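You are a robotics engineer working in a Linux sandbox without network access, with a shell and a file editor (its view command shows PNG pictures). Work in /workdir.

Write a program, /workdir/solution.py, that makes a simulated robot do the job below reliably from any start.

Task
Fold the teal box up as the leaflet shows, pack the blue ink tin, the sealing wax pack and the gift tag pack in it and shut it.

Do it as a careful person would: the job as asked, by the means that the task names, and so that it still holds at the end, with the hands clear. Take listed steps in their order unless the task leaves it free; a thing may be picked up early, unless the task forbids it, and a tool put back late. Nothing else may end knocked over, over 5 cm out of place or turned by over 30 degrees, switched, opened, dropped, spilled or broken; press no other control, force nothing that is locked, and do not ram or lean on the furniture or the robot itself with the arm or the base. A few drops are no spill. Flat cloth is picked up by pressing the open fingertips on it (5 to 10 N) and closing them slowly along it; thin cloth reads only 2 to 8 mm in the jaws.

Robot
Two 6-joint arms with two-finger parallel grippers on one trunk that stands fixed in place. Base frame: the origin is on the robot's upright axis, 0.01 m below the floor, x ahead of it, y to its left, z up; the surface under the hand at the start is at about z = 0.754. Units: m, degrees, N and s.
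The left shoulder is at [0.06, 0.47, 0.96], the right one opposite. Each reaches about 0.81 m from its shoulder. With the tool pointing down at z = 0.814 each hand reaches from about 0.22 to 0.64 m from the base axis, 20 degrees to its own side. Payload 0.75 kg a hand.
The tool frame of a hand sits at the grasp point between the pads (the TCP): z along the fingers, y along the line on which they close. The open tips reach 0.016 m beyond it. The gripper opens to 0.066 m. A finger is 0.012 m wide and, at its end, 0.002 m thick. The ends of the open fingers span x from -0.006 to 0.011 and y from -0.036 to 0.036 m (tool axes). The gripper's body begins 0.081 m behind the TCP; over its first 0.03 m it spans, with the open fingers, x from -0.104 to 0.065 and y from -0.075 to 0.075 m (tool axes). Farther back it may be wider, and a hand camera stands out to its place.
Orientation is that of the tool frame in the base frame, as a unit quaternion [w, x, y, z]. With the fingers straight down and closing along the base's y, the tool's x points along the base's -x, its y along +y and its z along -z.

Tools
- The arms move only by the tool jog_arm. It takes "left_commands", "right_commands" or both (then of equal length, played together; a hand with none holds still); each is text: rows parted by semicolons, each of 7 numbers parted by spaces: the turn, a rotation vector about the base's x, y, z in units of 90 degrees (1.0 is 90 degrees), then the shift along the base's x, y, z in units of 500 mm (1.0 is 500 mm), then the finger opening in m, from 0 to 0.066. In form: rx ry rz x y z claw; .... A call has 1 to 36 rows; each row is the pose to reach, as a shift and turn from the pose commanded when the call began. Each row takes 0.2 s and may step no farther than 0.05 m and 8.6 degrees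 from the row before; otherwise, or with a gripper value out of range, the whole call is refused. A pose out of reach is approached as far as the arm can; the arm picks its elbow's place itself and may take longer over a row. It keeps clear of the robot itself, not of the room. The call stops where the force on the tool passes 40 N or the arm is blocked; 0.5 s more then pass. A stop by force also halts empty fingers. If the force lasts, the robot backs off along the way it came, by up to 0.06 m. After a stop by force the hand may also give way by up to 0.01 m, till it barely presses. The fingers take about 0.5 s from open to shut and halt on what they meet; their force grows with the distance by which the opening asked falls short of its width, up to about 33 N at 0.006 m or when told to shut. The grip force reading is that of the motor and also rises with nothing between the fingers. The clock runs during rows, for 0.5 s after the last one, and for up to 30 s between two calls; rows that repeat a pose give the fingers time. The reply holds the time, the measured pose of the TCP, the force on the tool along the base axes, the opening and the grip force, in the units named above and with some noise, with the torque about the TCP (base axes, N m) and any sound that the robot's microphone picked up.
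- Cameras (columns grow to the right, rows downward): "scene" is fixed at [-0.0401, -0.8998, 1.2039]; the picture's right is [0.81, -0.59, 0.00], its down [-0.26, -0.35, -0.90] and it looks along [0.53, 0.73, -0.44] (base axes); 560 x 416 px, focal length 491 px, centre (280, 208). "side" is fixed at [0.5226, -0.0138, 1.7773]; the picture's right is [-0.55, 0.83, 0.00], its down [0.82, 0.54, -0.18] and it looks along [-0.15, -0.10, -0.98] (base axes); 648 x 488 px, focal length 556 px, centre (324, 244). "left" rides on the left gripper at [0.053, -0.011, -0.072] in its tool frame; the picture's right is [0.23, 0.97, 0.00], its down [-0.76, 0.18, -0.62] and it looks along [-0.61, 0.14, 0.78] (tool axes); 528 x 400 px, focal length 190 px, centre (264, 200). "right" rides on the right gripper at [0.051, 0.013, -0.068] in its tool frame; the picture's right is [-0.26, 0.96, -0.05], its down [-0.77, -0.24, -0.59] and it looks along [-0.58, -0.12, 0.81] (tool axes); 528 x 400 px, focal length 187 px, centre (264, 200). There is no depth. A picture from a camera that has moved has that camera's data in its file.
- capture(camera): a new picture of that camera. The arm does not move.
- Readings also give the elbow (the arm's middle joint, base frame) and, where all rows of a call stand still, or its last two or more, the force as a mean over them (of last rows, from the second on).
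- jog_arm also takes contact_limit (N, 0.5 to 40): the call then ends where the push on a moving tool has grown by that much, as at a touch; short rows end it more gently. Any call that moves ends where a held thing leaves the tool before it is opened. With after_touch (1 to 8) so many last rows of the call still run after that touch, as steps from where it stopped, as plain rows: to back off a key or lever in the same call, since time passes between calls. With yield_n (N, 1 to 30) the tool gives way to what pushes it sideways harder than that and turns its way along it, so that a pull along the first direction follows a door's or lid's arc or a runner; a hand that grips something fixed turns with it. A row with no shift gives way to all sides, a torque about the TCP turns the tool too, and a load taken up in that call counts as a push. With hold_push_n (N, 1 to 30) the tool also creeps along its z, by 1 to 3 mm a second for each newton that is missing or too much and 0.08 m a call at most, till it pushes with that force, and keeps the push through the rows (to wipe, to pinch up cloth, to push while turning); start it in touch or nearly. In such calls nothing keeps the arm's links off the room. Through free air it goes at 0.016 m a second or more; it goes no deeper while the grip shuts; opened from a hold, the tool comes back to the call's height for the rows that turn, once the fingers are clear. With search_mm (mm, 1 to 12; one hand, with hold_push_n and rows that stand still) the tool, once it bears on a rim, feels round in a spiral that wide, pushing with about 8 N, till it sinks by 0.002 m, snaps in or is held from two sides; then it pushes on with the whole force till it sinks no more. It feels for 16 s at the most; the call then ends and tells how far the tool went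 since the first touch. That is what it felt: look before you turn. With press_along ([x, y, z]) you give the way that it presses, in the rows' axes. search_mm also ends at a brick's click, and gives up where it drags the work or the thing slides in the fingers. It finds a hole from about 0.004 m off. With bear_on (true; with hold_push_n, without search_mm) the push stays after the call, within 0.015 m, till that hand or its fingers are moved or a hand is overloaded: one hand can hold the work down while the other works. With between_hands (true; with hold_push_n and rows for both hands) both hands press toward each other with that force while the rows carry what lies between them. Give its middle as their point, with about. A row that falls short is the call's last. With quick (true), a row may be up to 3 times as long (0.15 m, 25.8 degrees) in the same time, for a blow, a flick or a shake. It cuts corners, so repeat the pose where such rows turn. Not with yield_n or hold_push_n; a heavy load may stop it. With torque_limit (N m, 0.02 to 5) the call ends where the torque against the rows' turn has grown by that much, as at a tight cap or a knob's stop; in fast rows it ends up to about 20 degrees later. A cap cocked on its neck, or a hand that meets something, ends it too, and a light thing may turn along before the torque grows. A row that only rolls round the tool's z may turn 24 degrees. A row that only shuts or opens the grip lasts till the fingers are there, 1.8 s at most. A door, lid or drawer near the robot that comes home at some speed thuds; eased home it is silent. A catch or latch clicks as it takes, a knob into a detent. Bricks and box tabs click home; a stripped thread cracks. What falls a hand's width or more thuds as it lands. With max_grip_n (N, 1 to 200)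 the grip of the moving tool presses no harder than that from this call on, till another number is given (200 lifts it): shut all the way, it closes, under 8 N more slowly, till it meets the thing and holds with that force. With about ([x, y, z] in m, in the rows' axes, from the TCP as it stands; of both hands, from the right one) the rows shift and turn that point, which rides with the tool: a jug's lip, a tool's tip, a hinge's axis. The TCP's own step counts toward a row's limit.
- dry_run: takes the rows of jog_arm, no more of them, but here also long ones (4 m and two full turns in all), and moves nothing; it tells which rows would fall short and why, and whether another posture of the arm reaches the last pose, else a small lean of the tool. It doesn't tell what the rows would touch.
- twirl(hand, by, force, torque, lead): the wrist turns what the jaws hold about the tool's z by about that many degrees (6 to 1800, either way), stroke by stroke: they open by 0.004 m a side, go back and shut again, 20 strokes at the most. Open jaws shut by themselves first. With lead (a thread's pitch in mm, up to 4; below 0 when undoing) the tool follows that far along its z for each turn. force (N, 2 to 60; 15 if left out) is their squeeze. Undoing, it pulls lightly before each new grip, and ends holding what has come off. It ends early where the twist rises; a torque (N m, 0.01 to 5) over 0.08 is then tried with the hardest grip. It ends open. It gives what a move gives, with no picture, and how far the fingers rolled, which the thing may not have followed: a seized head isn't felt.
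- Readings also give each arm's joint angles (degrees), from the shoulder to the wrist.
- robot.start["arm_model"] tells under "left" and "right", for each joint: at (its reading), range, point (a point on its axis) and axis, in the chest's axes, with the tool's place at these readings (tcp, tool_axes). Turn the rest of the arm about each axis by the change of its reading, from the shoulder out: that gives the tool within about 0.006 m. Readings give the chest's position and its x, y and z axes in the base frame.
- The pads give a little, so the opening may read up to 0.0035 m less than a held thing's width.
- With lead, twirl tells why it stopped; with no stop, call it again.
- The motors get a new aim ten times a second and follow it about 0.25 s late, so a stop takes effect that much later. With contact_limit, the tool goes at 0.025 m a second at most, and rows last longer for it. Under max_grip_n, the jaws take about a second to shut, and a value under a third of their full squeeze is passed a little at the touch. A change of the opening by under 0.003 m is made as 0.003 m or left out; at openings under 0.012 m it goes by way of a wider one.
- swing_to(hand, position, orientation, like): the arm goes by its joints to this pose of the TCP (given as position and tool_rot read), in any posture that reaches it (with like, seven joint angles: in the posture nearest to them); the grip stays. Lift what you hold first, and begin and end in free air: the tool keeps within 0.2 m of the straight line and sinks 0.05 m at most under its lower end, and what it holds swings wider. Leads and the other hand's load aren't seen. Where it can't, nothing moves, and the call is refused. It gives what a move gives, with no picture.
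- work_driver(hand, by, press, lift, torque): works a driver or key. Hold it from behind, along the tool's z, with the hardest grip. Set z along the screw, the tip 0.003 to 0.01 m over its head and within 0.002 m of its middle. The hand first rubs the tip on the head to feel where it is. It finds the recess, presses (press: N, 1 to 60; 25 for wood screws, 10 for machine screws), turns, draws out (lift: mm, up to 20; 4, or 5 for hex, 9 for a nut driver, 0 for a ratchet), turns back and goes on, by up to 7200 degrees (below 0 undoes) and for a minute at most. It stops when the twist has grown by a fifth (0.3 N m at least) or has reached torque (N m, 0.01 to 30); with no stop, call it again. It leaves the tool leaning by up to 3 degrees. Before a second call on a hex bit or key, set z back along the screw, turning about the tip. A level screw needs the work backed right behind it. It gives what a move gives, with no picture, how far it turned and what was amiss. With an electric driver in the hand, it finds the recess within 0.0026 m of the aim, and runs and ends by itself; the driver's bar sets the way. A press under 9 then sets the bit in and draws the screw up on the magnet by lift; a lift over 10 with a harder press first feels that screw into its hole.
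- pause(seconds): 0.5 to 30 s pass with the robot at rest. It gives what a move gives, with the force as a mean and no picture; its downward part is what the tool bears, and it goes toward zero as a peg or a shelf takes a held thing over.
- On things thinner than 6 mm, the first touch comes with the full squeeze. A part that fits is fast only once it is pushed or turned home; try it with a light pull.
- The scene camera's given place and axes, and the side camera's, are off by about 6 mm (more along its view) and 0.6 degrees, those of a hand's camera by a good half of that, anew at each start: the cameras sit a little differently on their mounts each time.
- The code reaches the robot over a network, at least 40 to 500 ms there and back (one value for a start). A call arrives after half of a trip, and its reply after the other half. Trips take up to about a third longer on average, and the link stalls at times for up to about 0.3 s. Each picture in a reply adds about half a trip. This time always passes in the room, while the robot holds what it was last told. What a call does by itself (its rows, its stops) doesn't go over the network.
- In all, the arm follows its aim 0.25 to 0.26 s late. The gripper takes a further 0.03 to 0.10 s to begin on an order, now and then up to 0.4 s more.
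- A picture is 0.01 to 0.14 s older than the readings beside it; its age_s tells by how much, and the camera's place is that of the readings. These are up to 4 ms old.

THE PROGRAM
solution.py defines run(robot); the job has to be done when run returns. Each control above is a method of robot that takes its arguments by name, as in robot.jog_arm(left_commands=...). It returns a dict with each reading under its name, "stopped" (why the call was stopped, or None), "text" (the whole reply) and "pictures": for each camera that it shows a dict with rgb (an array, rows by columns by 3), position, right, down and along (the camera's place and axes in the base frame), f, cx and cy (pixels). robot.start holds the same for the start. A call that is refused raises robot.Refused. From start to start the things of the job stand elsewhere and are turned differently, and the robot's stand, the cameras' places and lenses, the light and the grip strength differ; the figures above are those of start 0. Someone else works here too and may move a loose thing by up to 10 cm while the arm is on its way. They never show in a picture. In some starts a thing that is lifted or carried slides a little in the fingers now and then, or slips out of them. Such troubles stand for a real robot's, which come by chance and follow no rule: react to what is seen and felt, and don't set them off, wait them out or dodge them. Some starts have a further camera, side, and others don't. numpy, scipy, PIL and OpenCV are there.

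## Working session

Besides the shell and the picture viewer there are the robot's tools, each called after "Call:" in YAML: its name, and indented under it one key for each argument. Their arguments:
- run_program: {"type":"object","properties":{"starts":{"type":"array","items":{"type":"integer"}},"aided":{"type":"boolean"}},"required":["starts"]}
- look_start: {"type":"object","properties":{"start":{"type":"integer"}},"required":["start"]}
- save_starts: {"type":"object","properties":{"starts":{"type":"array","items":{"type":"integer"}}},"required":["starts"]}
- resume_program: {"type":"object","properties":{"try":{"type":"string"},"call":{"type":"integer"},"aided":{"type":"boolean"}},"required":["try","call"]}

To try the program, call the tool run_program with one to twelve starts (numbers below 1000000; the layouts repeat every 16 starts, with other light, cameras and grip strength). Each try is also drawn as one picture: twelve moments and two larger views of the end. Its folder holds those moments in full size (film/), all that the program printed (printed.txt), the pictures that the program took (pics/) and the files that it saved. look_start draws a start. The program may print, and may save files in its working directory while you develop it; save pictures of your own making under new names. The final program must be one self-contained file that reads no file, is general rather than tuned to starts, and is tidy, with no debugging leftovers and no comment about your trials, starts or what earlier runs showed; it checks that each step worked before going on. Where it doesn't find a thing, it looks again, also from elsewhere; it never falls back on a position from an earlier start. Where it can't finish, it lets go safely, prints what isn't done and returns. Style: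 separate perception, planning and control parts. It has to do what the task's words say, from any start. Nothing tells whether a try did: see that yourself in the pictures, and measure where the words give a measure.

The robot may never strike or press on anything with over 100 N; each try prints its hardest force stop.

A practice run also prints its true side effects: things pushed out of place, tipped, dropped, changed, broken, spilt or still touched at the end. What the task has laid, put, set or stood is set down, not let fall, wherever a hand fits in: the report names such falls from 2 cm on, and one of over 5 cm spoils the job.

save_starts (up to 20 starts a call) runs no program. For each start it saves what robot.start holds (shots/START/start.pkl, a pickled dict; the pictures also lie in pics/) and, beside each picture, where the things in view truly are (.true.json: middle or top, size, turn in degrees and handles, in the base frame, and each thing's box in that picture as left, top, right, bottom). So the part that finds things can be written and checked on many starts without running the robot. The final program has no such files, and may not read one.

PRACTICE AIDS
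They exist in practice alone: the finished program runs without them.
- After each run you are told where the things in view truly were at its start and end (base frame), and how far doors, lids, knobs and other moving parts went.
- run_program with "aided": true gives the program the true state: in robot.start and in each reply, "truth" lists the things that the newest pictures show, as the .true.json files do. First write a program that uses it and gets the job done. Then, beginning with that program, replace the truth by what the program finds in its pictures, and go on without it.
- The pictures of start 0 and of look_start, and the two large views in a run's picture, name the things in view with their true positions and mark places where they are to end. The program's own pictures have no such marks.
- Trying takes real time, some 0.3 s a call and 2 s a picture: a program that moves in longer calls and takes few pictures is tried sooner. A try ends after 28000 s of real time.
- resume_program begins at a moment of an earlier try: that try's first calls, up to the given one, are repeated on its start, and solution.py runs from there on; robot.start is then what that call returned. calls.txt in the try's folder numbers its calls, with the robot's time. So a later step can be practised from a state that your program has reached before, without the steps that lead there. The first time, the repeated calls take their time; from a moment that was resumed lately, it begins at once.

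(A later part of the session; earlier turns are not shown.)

```bash
cd /workdir && cat src/h_job.py src/g_packing.py
```

```text
# ======================================================================================
# The job
# ======================================================================================

class Bench:
    """Ties perception, planning and control together: knows where things are, and gets about."""

    def __init__(self, robot):
        self.robot, self.hands = robot, Hands(robot)
        self.eyes = {arm: Eye(arm, robot.start["pictures"][arm.name]) for arm in self.hands.arms}
        self.box, self.room, self.packs = None, None, {}
        self.way_back = []       # the script that returns a held pack to where it lay
        self.doubted = False     # whether the last script was called off for another look

    def tops(self):
        """The height of whatever a travelling hand has to pass over."""
        tops = np.where(Grid.points(0)[..., 0] < TRUNK[0], TRUNK[1], 0)
        return np.max([tops, self.room.tops(), Grid.tops(self.box)], 0) if self.room else tops

    def travel(self, arm, mark=None):
        mark = mark or Mark(pose(DOWN, (0.3, 0.4 * arm.side, 1.0)))
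        if gap(arm.goal.tip, mark.tip) > (1e-4, 0):
            self.hands.follow(arm, route(arm, mark, self.tops()), FAST)
            if gap(arm.tip, mark.tip)[0] > 0.005:
                self.hands.set_command(arm, arm.command)

    def play(self, *moves):
        for move in moves:
            if isinstance(move, Travel):
                self.travel(move.arm, *move.marks)
            else:
                self.hands.run(move)

    def perform(self, plan):
        """Play a script if a last look shows the box in its place; tell whether it ran through."""
        try:
            self.play(Travel(self.hands.other(plan.arm)), plan.script[0])
            self.doubted = not self.doubted and not self.glimpse(self.picture(plan.arm))
            if not self.doubted:
                self.play(*plan.script[1:])
                return True
        except Stopped:
            self.let_go()
        return False

    def let_go(self):
        """Put back what is held, open both hands, draw them out of the work and park them."""
        with suppress(Stopped):
            if any(arm.load for arm in self.hands.arms):
                self.play(*self.way_back)
        arms = sorted(self.hands.arms, key=lambda arm: -arm.tip[2, 3])
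        for arm in arms:
            with suppress(Stopped):
                here, arm.load = Mark(arm.tip, min(arm.opening + 0.012, OPEN)), None
                if arm.tip[2, 3] < 0.99:
                    back = within_reach(arm, here.raised(0.04).tip @ shift(-0.03 * EZ))
                    self.hands.follow(arm, [here, Mark(back, here.width)], WORK)
        for arm in arms:
            with suppress(Stopped):
                self.travel(arm)

    def picture(self, arm):
        return self.eyes[arm].view(self.robot.capture(camera=arm.name)["pictures"][arm.name])

    def pictures(self, arm, marks):
        views = []
        for mark in marks:
            with suppress(Stopped):
                self.travel(self.hands.other(arm))
                self.travel(arm, mark)
            views.append(self.picture(arm))
        return views

    def overview(self):
        """Pictures of the whole working area from high above."""
        return [view for arm in self.hands.arms for view in self.pictures(arm, [
            Mark(within_reach(arm, pose(turn(EZ, 60 * arm.side) @ DOWN, (x, y * arm.side, 1.03))))
            for x, y in ((0.33, 0.08), (0.42, 0.2), (0.4, 0.36))])]

    def survey(self):
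        """Find the blank, calibrate both arms on it, and map the table."""
        for arm in self.hands.arms:
            self.hands.settle(arm)
        for arm in sorted(self.hands.arms, key=lambda arm: -abs(arm.tip[1, 3])):
            self.travel(arm)
        flat = Box(shift(0.745 * EZ))
        rough = spot_box([View(picture) for picture in self.robot.start["pictures"].values()], flat)
        for _ in range(3):
            if rough:
                tour = [(arm, list(survey_poses(arm, rough.frame))) for arm in self.hands.arms]
                tour.append((tour[0][0], tour[0][1][:1]))     # shows that the blank has lain still
                views = [view for leg in tour for view in self.pictures(*leg)]
                self.box, met = calibrate(list(self.eyes.values()), views, rough)
                if np.median(met) > 0.45 and min(met[0], met[-1]) > 0.3:
                    break
            rough = spot_box(self.overview(), flat)
        else:
            raise Unfinished("the flat box was not found")
        self.room = Room(views, self.box)
        for name in PACKS:
            self.note(name, spot_pack(views, name, self.room))

    def note(self, name, pack):
        self.packs[name] = pack
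        self.room.note([each for each in self.packs.values() if each])

    def find(self, name):
        """Look closely where the pack was last seen; if it isn't there, look around."""
        for _ in range(5):
            last, rough = self.packs[name], None
            if last:
                views = self.pictures(*viewpoints(self.hands.arms, self.room, last.frame, 0.2, 0.04))
                rough = spot_pack(views, name, self.room)
            if rough and gap(rough.frame, last.frame)[0] < 0.03:
                pack, met = measure_pack(views, rough)
                if met > 0.5:
                    self.note(name, pack)
                    return pack
            self.note(name, rough or spot_pack(self.overview(), name, self.room))
        raise Unfinished(f"the {name} was not found")

    def look(self, arms, frame, guesses=({},), height=0.2):
        """See where the box is now, from over a place on it; guesses as for track."""
        local = inverse(self.box.frame) @ frame
        for attempt, needed in enumerate((0.56, 0.5, 0.42)):
            if attempt == 2:
                self.box = track(self.overview(), self.box, guesses, anywhere=True)[0]
            views = self.pictures(*viewpoints(arms, self.room, self.box.frame @ local,
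                                              height + 0.04 * attempt, 0.08))
            seen, met = track(views, self.box, guesses)
            if met > needed:
                self.box = seen
                return
        raise Unfinished("the box can't be made out")

    def glimpse(self, view):
        """The box as one close picture shows it, or None if it isn't about where it was."""
        seen, met = track([view], self.box, [{}])
        below = view.on_level(view.centre[None], self.room.z)
        moved = np.linalg.norm(apply(seen.frame @ inverse(self.box.frame), below) - below)
        return seen if met > 0.25 and moved < 0.012 else None

    def look_at(self, arm, name, low, high):
        self.look([arm], self.box.crease(name), sweep(name, low, high))

    def look_at_lid(self, *states):
        """Each state holds angles of the back wall, lid and flap. The hand avoids the first."""
        guesses = [dict(zip(BACK, angles)) for angles in states]
        self.box = self.box.folded(guesses[0])
        self.look([self.hands.right], self.box.frame @ shift(-0.06 * EY), guesses, 0.35)

    def look_over(self, arm):
        if self.box.ajar < 120:
            self.look_at_lid(list(map(self.box.angles.get, BACK)))
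        else:
            self.look([arm], self.box.frame)

    def arrange(self, plans):
        """The best plan for a step; plans(box, hands) lists them. Slides the box where needed."""
        for _ in range(3):
            plan, move, room = choose(list(plans(self.box, self.hands)), self.room,
                                      displacements(self.box, self.room))
            if np.allclose(move, np.eye(4)):
                break
            slide = choose(list(slides(self.box, self.hands, move)), self.room)[0]
            if self.perform(slide):
                self.box = self.box.moved(move @ self.box.frame)
            self.look_over(plan.arm)
        else:
            plan, _, room = choose(list(plans(self.box, self.hands)), self.room)
        if room < -0.015:
            raise Unfinished("the hands have no room for it")
        return plan


class Job(Bench):
    """The steps. Each is repeated until the cameras show that it has worked."""

    def steps(self):
        ears = [f"{side} {end} ear" for end in ("back", "front") for side in SIDES]
        return [("find the box", self.survey),
                ("fold the sides up", self.fold_sides),
                *[(f"fold the {ear} in", partial(self.fold_ear, ear)) for ear in ears],
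                ("start the front wall", self.start_front),
                ("lock the front wall", self.lock_front),
                ("fold the lid's wings", self.fold_wings),
                ("fold the lid's flap", partial(self.fold, "lid flap", 42, 98)),
                ("fold the back wall up", self.raise_back),
                *[(f"pack the {name}", partial(self.pack, name)) for name in PACKS],
                ("shut the lid", self.shut)]

    def until(self, name, goal, tries):
        """Counts the attempts at a crease until it rests at that angle."""
        for attempt in range(tries):
            if self.box.angles[name] >= goal:
                return
            yield attempt
        if self.box.angles[name] < goal - 6:
            raise Unfinished(f"the {name} doesn't stay folded")

    def fold(self, name, goal, last):
        farther = 0
        for _ in self.until(name, goal, 16):
            before = self.box.angles[name]
            farther = min(farther + 3 * (before > 78), 9)
            plan = self.arrange(partial(folds, name=name, last=last + farther))
            self.perform(plan)
            self.box = self.box.folded({name: min(before + 28, goal + 5)})
            self.look_at(plan.arm, name, before - 6, min(before + 48, goal + 18))

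    def fold_sides(self):
        def ease(name):
            return choose(list(folds(self.box, self.hands, name, 150)), self.room)[2]
        for name in sorted((side + " side" for side in SIDES), key=ease, reverse=True):
            self.fold(name, 84, 150)

    def fold_wings(self):
        for side in SIDES:
            self.fold(side + " wing", 88, 161)

    def fold_ear(self, name):
        def look(arms):
            corner = self.box.frame @ shift(PANELS[name].crease[:3, 3] * (0.6, 0.8, 0))
            self.look(arms, corner @ pose(turn(EZ, 90)), sweep(name, -30, 108))

        look(self.hands.arms)
        for _ in self.until(name, 76, 6):
            plan = self.arrange(partial(ear_twists, name=name))
            self.perform(plan)
            look([plan.arm])

    def start_front(self):
        for _ in self.until("front wall", 18, 6):
            self.perform(self.arrange(rocks))
            self.look_at(self.hands.left, "front wall", -3, 42)

    def lock_front(self):
        locked = {name: 90 for name in self.box.angles
                  if name.endswith(("side", "ear")) or name in FRONT}
        sprung = [dict(zip(FRONT, (wall, *roll))) for wall in range(24, 70, 5)
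                  for roll in ((50, 60), (33, 70), (45, 30), (40, 0), (20, 0), (0, 0))]
        stood = 0
        for _ in range(7):
            plan, self.hands.clicked = self.arrange(front_rolls), stood and self.hands.clicked
            self.perform(plan)
            self.look(self.hands.arms, self.box.crease("front wall") @ pose(turn(EZ, 60)),
                      sprung + [locked])
            if self.box.angles["front wall"] >= 80:
                self.box, stood = self.box.folded(locked), stood + 1
                if self.hands.clicked or stood == 3:
                    return
        raise Unfinished("the front wall's tabs don't click home")

    def raise_back(self):
        for _ in self.until("back wall", 30, 6):
            self.perform(self.arrange(back_raisings))
            self.look_at_lid(*product(range(48, -1, -4), [0], (25, 45)),
                             *product((0, 12), (16, 32, 48), [35]))

    def pack(self, name):
        for _ in range(6):
            pack = self.find(name)
            if in_place(self.box, pack):
                self.note(name, None)
                return
            plan = self.arrange(partial(packings, room=self.room, pack=pack))
            try:
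                self.pick(plan, pack)
                self.place(plan)
            except Stopped as trouble:
                if isinstance(trouble, Slipped):
                    self.note(name, pack.moved(level_pose(*plan.arm.tip[:2, 3], self.room.z, 0)))
                self.let_go()
                self.look_over(self.hands.right)
        raise Unfinished(f"the {name} doesn't lie in its place")

    def pick(self, plan, pack):
        arm = plan.arm
        self.play(Travel(self.hands.other(arm)), Travel(arm, plan.grasp(pack)[0]))
        seen, met = measure_pack([self.picture(arm)], pack, size_known=True)
        if met < 0.25 or gap(seen.frame, pack.frame)[0] > 0.01:
            raise Stopped("the pack has been moved")
        over, around = plan.grasp(seen)
        self.play(Move(arm, over.toward(around, 0.5).opened(around.width), around))
        arm.load = pack.moved(inverse(around.tip) @ seen.frame)
        self.way_back = setting_down(arm, over, around)
        self.play(Move(arm, around.opened(0), around.opened(0), speed=FAST, hold=0.5))
        if abs(arm.opening - pack.size[1]) > 0.008:
            arm.load = None
            raise Stopped("the fingers have missed the pack")
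        self.play(Move(arm, over.toward(around, 0.4).opened(0)))

    def place(self, plan):
        """Over the box, see where it is and how the pack sits in the fingers; then set it down."""
        arm = plan.arm
        self.play(plan.script[0])
        view, held = self.picture(arm), arm.load.moved(arm.tip @ arm.load.frame)
        seen, met = measure_pack([view], held, size_known=True)
        view.hide(seen)
        view.seek(view.teal, view.eye.table, view.eye.card)
        box = self.glimpse(view)
        self.doubted = not self.doubted and not box
        if self.doubted:
            raise Stopped("the box has been moved")
        self.box = box or self.box
        slid = (inverse(held.frame) @ seen.frame)[0, 3] * (met > 0.4)
        self.play(*plan.placing(self.box, slid, arm.opening))
        self.note(held.name, held.moved(self.box.frame @ PACKS[held.name].slot))

    def shut(self):
        for attempt in range(8):
            self.perform(self.arrange(lid_presses if self.box.ajar < 12 else tucks))
            self.look_at_lid((47, 33, 48), (42, 0, 45), *product([88], range(76, 94, 3), [90]),
                             *product((44, 52), range(24, 65, 8), (20, 45, 65)))
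            if self.box.ajar < 2 + attempt / 2:
                return
        raise Unfinished("the lid doesn't stay shut")


def run(robot):
    job = Job(robot)
    steps = job.steps()
    try:
        while steps:
            steps[0][1]()
            del steps[0]
    except (Unfinished, Stopped, robot.Refused) as trouble:
        print(f"Stopped: {trouble}. Not done: {'; '.join(name for name, _ in steps)}.")
    job.let_go()


# ======================================================================================
# Planning: packing
# ======================================================================================

def setting_down(arm, over, free):
    return [Travel(arm, over.opened(0)), Move(arm, free.opened(0)), Release(arm, free),
            Move(arm, over.opened(free.width), speed=BRISK)]


class Packing(Plan):
    """One way to take a pack by its long sides and to set it down in its place in the box.

    The hand leans along the pack. For a far one it also leans across: one fingertip is `rise` higher.
    """

    def __init__(self, box, room, pack, arm, flip, lean, rise, way_round):
        self.arm, self.flip, self.lean, self.width = arm, flip, lean, pack.size[1]
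        self.across = np.degrees(np.arcsin(rise / self.width))
        self.across *= -np.sign(apply(inverse(pack.frame), arm.kin.shoulder)[1])
        kind = PACKS[pack.name]
        self.slot = kind.slot @ pose(turn(EX, -kind.heel) @ turn(EZ, way_round),
                                     (polar(self.width, kind.heel)[1] + rise) / 2 * EZ)
        limit = leeway(arm, stacked(self.grasp(pack)), room, low_things=False).min()
        super().__init__(self.placing(box), 1e-4 * abs(lean) + rise + 0.005 * (arm.side < 0), limit)

    def around(self, frame, lean, slack, across=0.0):
        axes = turn(EX, across) @ turn(EY, lean) @ turn(EZ, self.flip) @ DOWN
        return Mark(frame @ pose(axes, 7 * MM * EZ), min(OPEN, self.width + slack))

    def grasp(self, pack):
        """The open hand over the pack, and round it."""
        around = self.around(pack.frame, self.lean, 0.015, self.across)
        return Mark(within_reach(self.arm, around.raised(0.05).tip)), around

    def placing(self, box, slid=0.0, gripped=0.0):
        """slid is how far the pack sits off the fingers' middle, gripped how wide they feel it."""
        frame = box.frame @ self.slot @ shift(vec(-slid, 0, -MM))
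        free = self.around(frame, np.clip(self.lean, -24, 24), max(gripped - self.width, 0) + 0.008)
        return setting_down(self.arm, free.raised(0.068), free)


def packings(box, hands, room, pack):
    leans, rises = (0, 12, -12, 24, -24, 36, -36), (0, 0.006, 0.011)
    for how in product(hands.arms, (0, 180), leans, rises, (0, 180)):
        yield Packing(box, room, pack, *how)


def in_place(box, pack):
    """Whether the pack lies on the floor, clear of the other places and of the lid's wings."""
    kind = PACKS[pack.name]
    local = apply(inverse(box.frame @ kind.slot), pack.points)
    return (np.abs(local) < kind.size * (0.5, 0.5, 1) + 0.011).all()
```

```bash
cd /workdir && cat src/e_plan.py; cat exp/dev.py exp/a.py
```

```text
# ======================================================================================
# Planning: where the hands can go, and where the box has to be for that
# ======================================================================================

DOWN = np.diag([-1.0, 1, -1])      # fingers down, closing along y
REACH = 0.598                      # from the shoulder to the wrist
TRUNK = vec(0.182, 0.836)          # a hand stays ahead of this x or above this z
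STRAIGHT_WRIST = 9                 # degrees; with less bend the wrist can't follow a path
AMPLE = 0.025                      # more leeway than this is no better


def wrist_offset(arm, tip):
    return apply(arm.ideal_tool(tip), -arm.kin.HAND * EZ) - arm.kin.shoulder


def leeway(arm, mark, room, low_things=True):
    """How far (m) a waypoint is from the arm's limits, the robot's trunk and the room's things."""
    q, points = arm.loaded_joints(mark), HAND_CORNERS.at(mark)
    told = HAND_CORNERS.at(Mark(arm.kin.forward(q) @ TIP, mark.width))
    clear = [(told[..., ::2] - TRUNK).max(-1),
             (points[..., ::2] - TRUNK).max(-1) + 0.015,
             np.linalg.norm((points - arm.kin.shoulder)[..., :2], axis=-1) - 0.12,
             room.clearance(points, low_things),
             np.where(points[..., 2] < room.z + 0.01, room.to_edge[Grid.cells(points)], 1)]
    return np.min([np.min(clear, (0, -1)),
                   REACH - np.linalg.norm(wrist_offset(arm, mark.tip), axis=-1),
                   0.004 * (np.minimum(q - arm.kin.low, arm.kin.high - q).min(-1) - 2),
                   0.002 * (q[..., 4] - STRAIGHT_WRIST)], 0)


def worth(leeway):
    return np.interp(leeway, (-1, 0, 0.01, AMPLE), (-5, 0, 0.01, 0.016))


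class Plan:
    """One way to do a step: its script, and what speaks against it (as metres of leeway).

    The limit is that part of its leeway that doesn't depend on where the box lies.
    """

    def __init__(self, script, cost=0.0, limit=AMPLE):
        first = script[0]
        roll = first.arm.joints_for(first.marks[0].tip)[5] - first.arm.q[5]
        self.script, self.arm, self.cost = script, first.arm, cost + 1e-5 * abs(roll)
        self.limit = min(limit, self.between_hands() - 0.012)

    def between_hands(self):
        least, near = 1.0, {}
        for move in self.script:
            near.pop(move.arm, None)
            for other, mark in product(near.values(), move.marks):
                least = min(least, cdist(HAND_EDGES.at(other), HAND_EDGES.at(mark)).min())
            if move.marks:
                near[move.arm] = move.marks[-1]
        return least

    def tightest(self, room, displacement):
        """The least leeway with the box displaced so, and the arm and waypoint that have it."""
        found = []
        for arm in {move.arm for move in self.script}:
            marks = [mark for move in self.script if move.arm is arm for mark in move.marks]
            values = leeway(arm, stacked(marks).moved(displacement), room)
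            found.append((values.min(), arm, marks[values.argmin()]))
        return min(found, key=lambda entry: entry[0])


def stacked(marks):
    return Mark(np.array([mark.tip for mark in marks]), np.array([mark.width for mark in marks]),
                np.array([[mark.press] for mark in marks]))


STAY = np.eye(4)[None], vec(AMPLE), vec(0)


def displacements(box, room):
    """Where the box could be slid to: the transforms, its leeway there, and their cost."""
    x, y, yaw = np.mgrid[0.25:0.5:0.005, -0.38:0.08:0.02, -20:31:5].reshape(3, -1)
    moves = np.vstack([STAY[0], level_pose(x, y, room.z, yaw) @ inverse(box.frame)])
    outline = box.points[:len(box.points) // 2:4]
    points = apply(moves, outline)
    corners = apply(moves @ box.frame, np.c_[PANELS["floor"].outline, np.zeros(4)] * MM)
    clear = room.clearance(points).min(1)
    halfway = room.clearance((points + outline) / 2).min(1) - min(0, clear[0])
    on_table = room.to_edge[Grid.cells(corners)].min(1) - 0.015
    limit = np.min([on_table, 2 * clear - 0.006, np.where(halfway < 0, halfway, 1),
                    points[..., 0].min(1) - 0.15,
                    room.to_edge[Grid.cells(points)].min(1) + 0.06], 0)
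    cost = 0.008 + 0.03 * np.linalg.norm(points - outline, axis=-1).mean(1)
    limit[0], cost[0] = min(on_table[0], max(2 * clear[0] + 0.008, -0.005)), 0
    possible = (limit > 0) & (box.ajar > 45) | (cost == 0)
    return moves[possible], limit[possible], cost[possible]


def choose(plans, room, options=STAY):
    """The best pair of a plan and a displacement of the box, and its leeway.

    Each pair has an upper bound on its leeway. The most promising one is checked in full; if it
    falls short, its tightest waypoint lowers that plan's bounds for all displacements.
    """
    moves, limit, cost = options
    bound = np.tile(np.minimum(limit, AMPLE), (len(plans), 1))
    cost = np.add.outer([plan.cost - worth(plan.limit) for plan in plans], cost)
    while True:
        p, m = np.unravel_index((worth(bound) - cost).argmax(), bound.shape)
        least, arm, mark = plans[p].tightest(room, moves[m])
        if least > bound[p, m] - 1e-6:
            return plans[p], moves[m], min(bound[p, m], plans[p].limit)
        bound[p] = np.minimum(bound[p], leeway(arm, mark.moved(moves), room))
        bound[p, m] = least


def within_reach(arm, tip):
    """The pose, drawn toward the shoulder if it is too far."""
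    wrist = wrist_offset(arm, tip)
    excess = np.hypot(*wrist[:2]) - np.sqrt(max((REACH - 0.002) ** 2 - wrist[2] ** 2, 0))
    return shift(-max(excess, 0) * unit(wrist * (1, 1, 0))) @ tip


def route(arm, goal, tops):
    """Waypoints to a goal: straight by the joints, but lifted over what stands in the way."""
    load = arm.load.points if arm.load else np.zeros((0, 3))
    first, last = arm.joints_for(arm.goal.tip), arm.joints_for(goal.tip)
    count = int(np.max(np.abs(last - first) / (15, 15, 20, 30, 30, 30))) + 1
    tips = arm.true_tool(np.linspace(first, last, 6 * count + 1)) @ TIP
    points = np.concatenate([HAND_EDGES.at(Mark(tips)), apply(tips, load)], 1)
    lacks = (cv2.dilate(tops, disc(4))[Grid.cells(points)] + 0.01 - points[..., 2]).max(1)
    lifts = np.array([lacks[max(6 * k - 5, 0):6 * k + 6].max() for k in range(count + 1)])
    lifts = np.minimum(np.maximum.accumulate(lifts), np.maximum.accumulate(lifts[::-1])[::-1])
    marks = [Mark(within_reach(arm, shift(max(lift, 0) * EZ) @ tip), goal.width)
             for lift, tip in zip(lifts, tips[::6])]
    return [marks[0].opened(arm.goal.width)] * int(lifts[0] > 0) + marks[1:] + [goal]


def leaning(arm, target, lean):
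    """The turn that leans a hand at this place toward its shoulder."""
    return turn(unit(np.cross(EZ, arm.kin.shoulder - target)), lean)


def gaze(axes, target, height):
    """The pose with these axes whose camera, that much higher, has the target in clear view."""
    ray = axes @ vec(-0.25, 0, 1)
    return pose(axes, target + ray * height / ray[2]) @ shift(vec(-0.052, 0, 0.07)) @ TIP


def survey_poses(arm, frame):
    """Views of the blank and its surroundings in very different postures of the arm."""
    # target (mm in the box frame), roll, lean, lean to the side, height of the camera
    table = {"right": [(0, 0, 50, 0, 0, 300), (110, -80, 50, 15, -15, 300),
                       (70, -400, 10, 10, 0, 320), (0, -200, -50, 0, 0, 200),
                       (60, -240, -140, 0, 0, 180), (80, 40, -80, 0, 15, 180),
                       (-50, 60, 0, -15, 0, 180), (0, -20, 140, 35, 0, 200),
                       (-50, -230, 120, 0, 10, 180), (70, -110, 80, 25, -25, 190)],
             "left": [(0, 100, 70, 15, 0, 300), (120, 230, 50, 15, -15, 300),
                      (40, 380, 30, 5, 0, 340), (0, 150, -25, 0, 0, 240),
                      (0, 110, -25, 35, 0, 180), (-50, 130, -110, 10, 0, 190),
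                      (40, 90, -110, 35, 10, 190), (0, 140, 150, 15, 0, 200),
                      (-40, 150, 65, 0, 15, 180), (50, 80, 65, 35, -15, 180)]}
    for x, y, roll, lean, sideways, height in table[arm.name]:
        target = apply(frame, vec(x, y, 0) * MM)
        axes = (turn(EZ, bearing(target - arm.kin.shoulder)) @ turn(EY, -lean)
                @ turn(EX, arm.side * sideways) @ turn(EZ, arm.side * roll) @ DOWN)
        tip = within_reach(arm, gaze(axes, target, height * MM))
        tip[0, 3] = max(tip[0, 3], 0.25)
        yield Mark(tip)


def viewpoints(arms, room, frame, height, spread):
    """An arm, and two poses that show it a frame's origin from either side along its x."""
    target, best = frame[:3, 3], []
    for arm, lean, roll in product(arms, range(0, 41, 8), (90, -90, 55, -55, 125, -125)):
        axes = leaning(arm, target, lean) @ turn(EZ, bearing(frame[:3, 0]) + roll) @ DOWN
        tips = [gaze(axes, target + s * spread * frame[:3, 0], height) for s in (1, -1)]
        tips.sort(key=lambda tip: gap(tip, arm.goal.tip)[0])
        worth = (min(0.01, leeway(arm, Mark(np.array(tips)), room).min()) - 1e-4 * lean
                 - 1e-5 * abs(arm.joints_for(tips[0])[5] - arm.q[5]) - 0.001 * (abs(roll) != 90))
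        best.append((worth, arm, [Mark(within_reach(arm, tip)) for tip in tips]))
    return max(best, key=lambda entry: entry[0])[1:]


# ---- development harness (not part of the final program)
import pickle, os, time, glob, traceback
np.set_printoptions(precision=1,suppress=True,linewidth=200)
import builtins
def print(*a,**k):
    with open('log.txt','a') as f: builtins.print(*a,file=f,**k)
class Rec:
    def __init__(self, robot):
        self._r=robot; self.start=robot.start; self.Refused=robot.Refused; self.n=self.bad=0; self.truth={}
        self._f=open('log.pkl','wb'); self._dump('start',{},robot.start); self.last=robot.start
    def _dump(self,name,kw,r):
        self.now={t['name'].replace('teal box ','').replace('left','far').replace('right','near').replace('lid wing','wing'):t for t in r.get('truth') or []}; self.truth.update(self.now)
        q=dict(r); q['pictures']={k:{a:b for a,b in v.items() if a!='rgb' or name=='start'} for k,v in r.get('pictures',{}).items()}
        pickle.dump((self.n,name,kw,q,None),self._f); self._f.flush()
    def note(self,kind,data): pickle.dump((self.n,kind,{},{},data),self._f); self._f.flush()
    def __getattr__(self,name):
        f=getattr(self._r,name)
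        def g(**kw):
            self.n+=1
            try: r=f(**kw)
            except self.Refused as e: print(self.n,'REFUSED',name,str(e)[:200]); raise
            self._dump(name,kw,r); self.last=r; self.bad+='out of reach' in r['text']
            if self.bad==6: self.bad+=1; raise RuntimeError('too many out of reach')
            for l in r['text'].split('\n'):
                if any(k in l for k in ('stopped','out of reach','heard')): print('   !',self.n,l.replace('approached as far as the arm can','').split(';')[0].split('(the readings')[0][:150],flush=True)
            return r
        return g
REF={'teal box':('centre',0,0),'back wall':('pivot',0,-81.6),'front wall':('pivot',0,81.6),'far side':('pivot',94,0),'near side':('pivot',-94,0),'inside':('top',0,-1.8)}
def short(n): return ''.join(w[0] for w in n.split()).upper() if ' ' in n and 'wing' not in n else n[0]+'wing' if 'wing' in n else n
def true_frame(T,z):
    pts=[(complex(*r[1:])/1000,complex(*T[n][r[0]][:2])) for n,r in REF.items() if n in T]
    if len(pts)<2: return None
    a,b=np.array(pts).T
    ang=np.angle(np.sum((b-b.mean())*np.conj(a-a.mean()))+(0.004*np.exp(1j*np.radians(T['teal box']['yaw']+180)) if 'teal box' in T else 0)); o=b.mean()-a.mean()*np.exp(1j*ang)
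    return pose(rot(EZ*ang),[o.real,o.imag,z])
_track=track; _choose=choose; J=None; VERBOSE=set(); SNAP=set(); STOP_AFTER=None
def track(views,box,unsure,**kw):
    new,met=_track(views,box,unsure,**kw); r=J.robot; r.note('track',(len(views),box.frame,box.angles,unsure,new.frame,new.angles,met))
    B=true_frame(r.now,box.frame[2,3]); d=inverse(box.frame)@new.frame; s=('  %d met' if len(views)>1 else '  %d glimpse')%r.n+' %.2f moved %.0f %.0f %.0f'%(met,*(d[:2,3]*1000),bearing(d[:2,0]))
    if B is not None: e=inverse(B)@new.frame; s+=' err %.0f %.0f %.1f'%(*(e[:2,3]*1000),bearing(e[:2,0]))
    for n,a in new.angles.items():
        t=r.truth.get(n,{}).get('now',np.nan)
        if n in unsure[0] or (abs(a-t)>7 and n in r.now): s+=' %s %.0f/%.0f'%(short(n),a,t)
    print(s,flush=True); return new,met
_calibrate=calibrate
def calibrate(*a):
    box,met=_calibrate(*a); print('survey met',(met*100).astype(int)); return box,met
_measure=measure_pack
def measure_pack(views,rough,**kw):
    new,met=_measure(views,rough,**kw); r=J.robot; r.note('measure',(len(views),rough.name,rough.frame,rough.size,new.frame,new.size,met)); d=inverse(rough.frame)@new.frame; t=r.now.get(rough.name)
    s='  %d pack met %.2f moved %.0f %.0f %.0f size %s'%(r.n,met,*(d[:2,3]*1000),bearing(d[:2,0]),(new.size*1000).round())
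    if t: s+=' err %s %.0f'%((-apply(inverse(new.frame),np.array(t['centre']))*1000+new.size[2]*500*EZ).round(),(bearing(new.frame[:2,0])-t.get('yaw',0)+90)%180-90)+(' tilt %s'%t['tilt'] if t.get('tilt') else '')
    d=inverse(J.box.frame@PACKS[rough.name].slot)@new.frame
    if np.abs(d[:3,3]).max()<.03: s+=' slot %.0f %.0f %.0f'%(*(d[:2,3]*1000),(bearing(d[:2,0])+90)%180-90)
    print(s,flush=True); return new,met
def choose(plans,room,options=STAY):
    p,m,l=_choose(plans,room,options); F=m@J.box.frame
    print(' [%s%d %.0f%s]'%(p.arm.name[0],plans.index(p),l*1000,'' if np.allclose(m,np.eye(4)) else ' -> %.0f %.0f %.0f'%(*(F[:2,3]*1000),bearing(F[:2,0]))),end=''); return p,m,l
_run=Hands.run; shown={}
def say(label,arm=None):
    r=J.robot; s=''
    for n,t in r.now.items():
        if 'now' in t and abs(shown.get(n,0)-t['now'])>1.2: shown[n]=t['now']; s+=' %s=%.0f'%(short(n),t['now'])
    B=true_frame(r.now,J.box.frame[2,3])
    if B is not None: d=inverse(J.box.frame)@B; s+=' | box %.0f %.0f %.0f'%(*(d[:2,3]*1000),bearing(d[:2,0]))+(' tilt %s'%r.now['teal box']['tilt'] if r.now.get('teal box',{}).get('tilt') else '')
    if arm: R=J.box.frame[:3,:3].T; s+=' | %s e %.0f %.0f %.0f w%.0f g%.0f F %.0f %.0f %.0f'%(arm.name[0],*(R@(arm.tip-arm.goal.tip)[:3,3]*1000),arm.opening*1000,r.last.get(arm.name+'_grasp_force',0),*(R@arm.force))
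    print('    ',r.n,label,s,flush=True)
def _vrun(self,move):
    _run(self,move)
    if any(v in J.label for v in SNAP): J.robot.capture(camera='scene')
    if any(v in J.label for v in VERBOSE): say('',move.arm)
Hands.run=_vrun
def plain(o,skip): return {k:((v.tip,v.width,v.press) if isinstance(v,Mark) else v) for k,v in o.__dict__.items() if k not in skip}
def key(r): return '%.1f_%.3f'%(r['t'],r['left_position'][0]+r['right_position'][1])
def checkpoint(k):
    r=J.hands.take(J.robot.pause(seconds=0.5))
    pickle.dump(dict(k=k,n=J.robot.n,arms=[plain(a,('kin',)) for a in J.hands.arms],eyes=[plain(e,('arm',)) for e in J.eyes.values()],box=(J.box.frame,J.box.angles),room={**J.room.__dict__,'first_seen':{n:(p.frame,p.size) for n,p in J.room.first_seen.items()}},
        packs={n:p and (p.frame,p.size) for n,p in J.packs.items()}),open('state_%s.pkl'%key(r),'wb')); print('MARK call',J.robot.n,'t',r['t'],flush=True)
def run(robot):
    global J
    robot=Rec(robot); k=0
    if robot.start.get('t',0)>0:
        st=pickle.load(open(sorted(glob.glob('/workdir/runs/*/state_%s.pkl'%key(robot.start)))[-1],'rb')); k=st['k']; robot.n=st['n']
        z=pickle.load(open('/workdir/shots/0/start.pkl','rb')); robot.start={'arm_model':z['arm_model'],**robot.start,'pictures':z['pictures']}
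        J=Job(robot)
        for a,d,e in zip(J.hands.arms,st['arms'],st['eyes']): a.__dict__.update(d); a.goal=Mark(*a.goal); J.eyes[a].__dict__.update(e)
        J.box=Box(*st['box']); J.room=Room.__new__(Room); J.room.__dict__.update(st['room']); J.packs={n:p and Pack(n,*p) for n,p in st['packs'].items()}
        J.room.first_seen={n:Pack(n,*p) for n,p in st['room']['first_seen'].items()}; J.room.note([p for p in J.packs.values() if p])
    else: J=Job(robot)
    try:
        for k,(J.label,step) in list(enumerate(J.steps()))[k:]:
            print('==',J.label,end=': '); step()
            if k==0: print('z %.4f'%J.room.z,[(n[:4],p and (p.frame[:2,3]*1000).round()) for n,p in J.packs.items()])
            checkpoint(k+1)
            if STOP_AFTER and STOP_AFTER in J.label: break
    except Exception as e: print('\nFAILED',traceback.format_exc()[-700:] if not isinstance(e,Unfinished) else e)
    J.let_go(); builtins.print(J.label,'|',open('log.txt').read()[-120:])
VERBOSE={'pack','shut','lock','back wall'}; SNAP={'lock','shut'}
```

```bash
cd /workdir && W=170 ./seg 076 32 shut | head -90
```

```text
== shut the lid: [r0 8] 759 glimpse 0.39 moved 3 0 2 err 4 -2 0.2 LF 25/42
 762 | box -1 -2 2 | l e 2 1 0 w56 g0 F -6 5 3
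 765 LF=55 lid=56 | box -1 -2 1 | r e 1 3 2 w58 g0 F -4 -7 0
 767 | box -1 -2 1 | l e 0 0 -1 w56 g0 F 6 -4 -3
 770 lid=62 | box -1 -2 1 | l e 0 -1 1 w35 g0 F 1 0 3
 772 BW=90 | box -1 -2 1 | r e 0 0 1 w58 g0 F 1 1 2
 774 LF=58 | box 0 1 0 | r e 1 -2 -1 w58 g0 F -3 -4 2
 783 LF=-3 BW=87 lid=80 | box 9 9 -2 | l e -1 -2 2 w32 g0 F 0 1 4
 786 LF=-21 BW=90 lid=89 | box 9 8 -1 | l e 1 1 3 w58 g0 F 2 -1 4
 788 LF=-5 BW=85 NBE=89 lid=72 | box 9 8 -1 | l e 2 0 1 w58 g0 F 0 0 -4
 790 | box 9 8 -1 | r e -1 0 -1 w58 g0 F 5 2 -4
 795 met 0.60 moved 11 11 -1 err 3 2 0.3 BW 55/48 lid 39/50 LF 16/-1
 [r0 12] 797 glimpse 0.50 moved -2 -8 -1 err 1 -6 -1.0 BW 55/48 lid 39/50 LF 16/-1
 800 LF=-1 lid=50 | box -3 -2 0 | l e 0 1 1 w55 g0 F -7 4 2
 ! 801 stopped in row 25 (right hand): the force on the tool passed its limit at 40 N 
 811 met 0.83 moved 4 30 -3 err 1 5 0.5 BW 48/51 lid 55/52 LF 64/6
 [r0 25 -> 360 -60 -10] [l3 22] 814 glimpse 0.76 moved 1 -5 0 err 2 0 0.2 LF 64/6
 816 NBE=91 BW=51 lid=52 | box -5 -5 0 | l e -3 1 -5 w2 g0 F 0 1 2
 818 | box -36 -13 4 | l e 0 3 -4 w2 g0 F 5 -4 -4
 820 LF=6 | box -36 -13 4 | l e 2 -1 0 w30 g0 F 1 1 -5
 825 met 0.82 moved -2 -1 0 err 0 2 0.6 BW 51/50 lid 51/51 LF 64/6
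 [r0 25] 827 glimpse 0.84 moved 1 -2 0 err 1 1 0.5 LF 64/6
 830 | box 0 -2 -1 | l e 0 0 1 w56 g0 F -5 3 2
 ! 831 stopped in row 25 (right hand): the force on the tool passed its limit at 40 N 
 841 met 0.81 moved 0 23 -3 err 0 2 0.8 BW 51/50 lid 51/52 LF 68/6
 [r0 24] 843 glimpse 0.68 moved 1 0 2 err 0 2 3.0 LF 68/6
 846 | box 0 -3 -1 | l e -1 -1 0 w56 g0 F -5 4 3
 ! 847 stopped in row 27 (right hand): the force on the tool passed its limit at 40 N 
 857 met 0.82 moved 1 25 -3 err 0 6 0.7 BW 46/50 lid 56/51 LF 67/6
 [r0 25 -> 360 -60 -10] [l3 22] 860 glimpse 0.75 moved 1 -6 0 err 2 0 0.3 LF 67/6
 862 nwing=93 | box -4 -6 -1 | l e -2 -1 -1 w2 g0 F 1 1 3
 864 | box 4 -49 5 | l e 1 1 -1 w2 g0 F -5 6 2
 866 | box 4 -50 5 | l e 0 -1 2 w30 g0 F 0 1 -3
 871 met 0.81 moved 0 -1 1 err 0 2 0.7 BW 51/50 lid 51/51 LF 67/6
 [r0 25] 873 glimpse 0.78 moved 1 -1 1 err 1 1 1.5 LF 67/6
 876 fwing=92 | box 0 -2 -1 | l e 0 0 0 w56 g0 F -5 4 3
 ! 877 stopped in row 26 (right hand): the force on the tool passed its limit at 40 N 
 887 met 0.81 moved 1 22 -3 err 0 2 0.8 BW 51/50 lid 51/52 LF 69/6
 [r0 20] 889 glimpse 0.64 moved 0 0 1 err 0 2 2.3 LF 69/6
 892 fwing=89 | box 0 -2 -1 | l e 1 0 1 w56 g0 F -5 3 1
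 ! 893 stopped in row 27 (right hand): the force on the tool passed its limit at 40 N 
 903 met 0.79 moved -2 25 -3 err 0 5 0.9 BW 47/50 lid 54/51 LF 67/6
 [r0 25 -> 360 -60 -10] [l3 22] 906 glimpse 0.80 moved 2 -6 -1 err 2 0 0.2 LF 67/6
 908 nwing=91 | box -4 -5 -1 | l e -2 -1 -1 w2 g0 F -1 1 6
 910 | box 6 -47 6 | l e 3 1 0 w2 g0 F -5 5 2
 912 | box 6 -47 6 | l e 2 -1 0 w30 g0 F 0 0 -5
 917 met 0.79 moved 1 2 1 err 0 2 0.6 BW 51/50 lid 51/51 LF 67/6
 [r0 25] 919 glimpse 0.80 moved 1 -1 0 err 1 1 1.1 LF 67/6
 922 fwing=87 | box 0 -2 -1 | l e 1 0 0 w56 g0 F -5 4 2
 ! 923 stopped in row 25 (right hand): the force on the tool passed its limit at 40 N 
 933 met 0.80 moved 0 21 -3 err 0 2 1.0 BW 51/50 lid 51/52 LF 68/6
 [r0 20] 935 glimpse 0.70 moved 1 0 2 err 0 2 2.6 LF 68/6
 938 nwing=90 | box 0 -2 -1 | l e 0 0 0 w56 g0 F -5 2 2
 ! 939 stopped in row 27 (right hand): the force on the tool passed its limit at 40 N 
 949 met 0.81 moved 0 23 -3 err 0 2 0.7 BW 51/50 lid 51/52 LF 68/6

FAILED the lid doesn't stay shut
```

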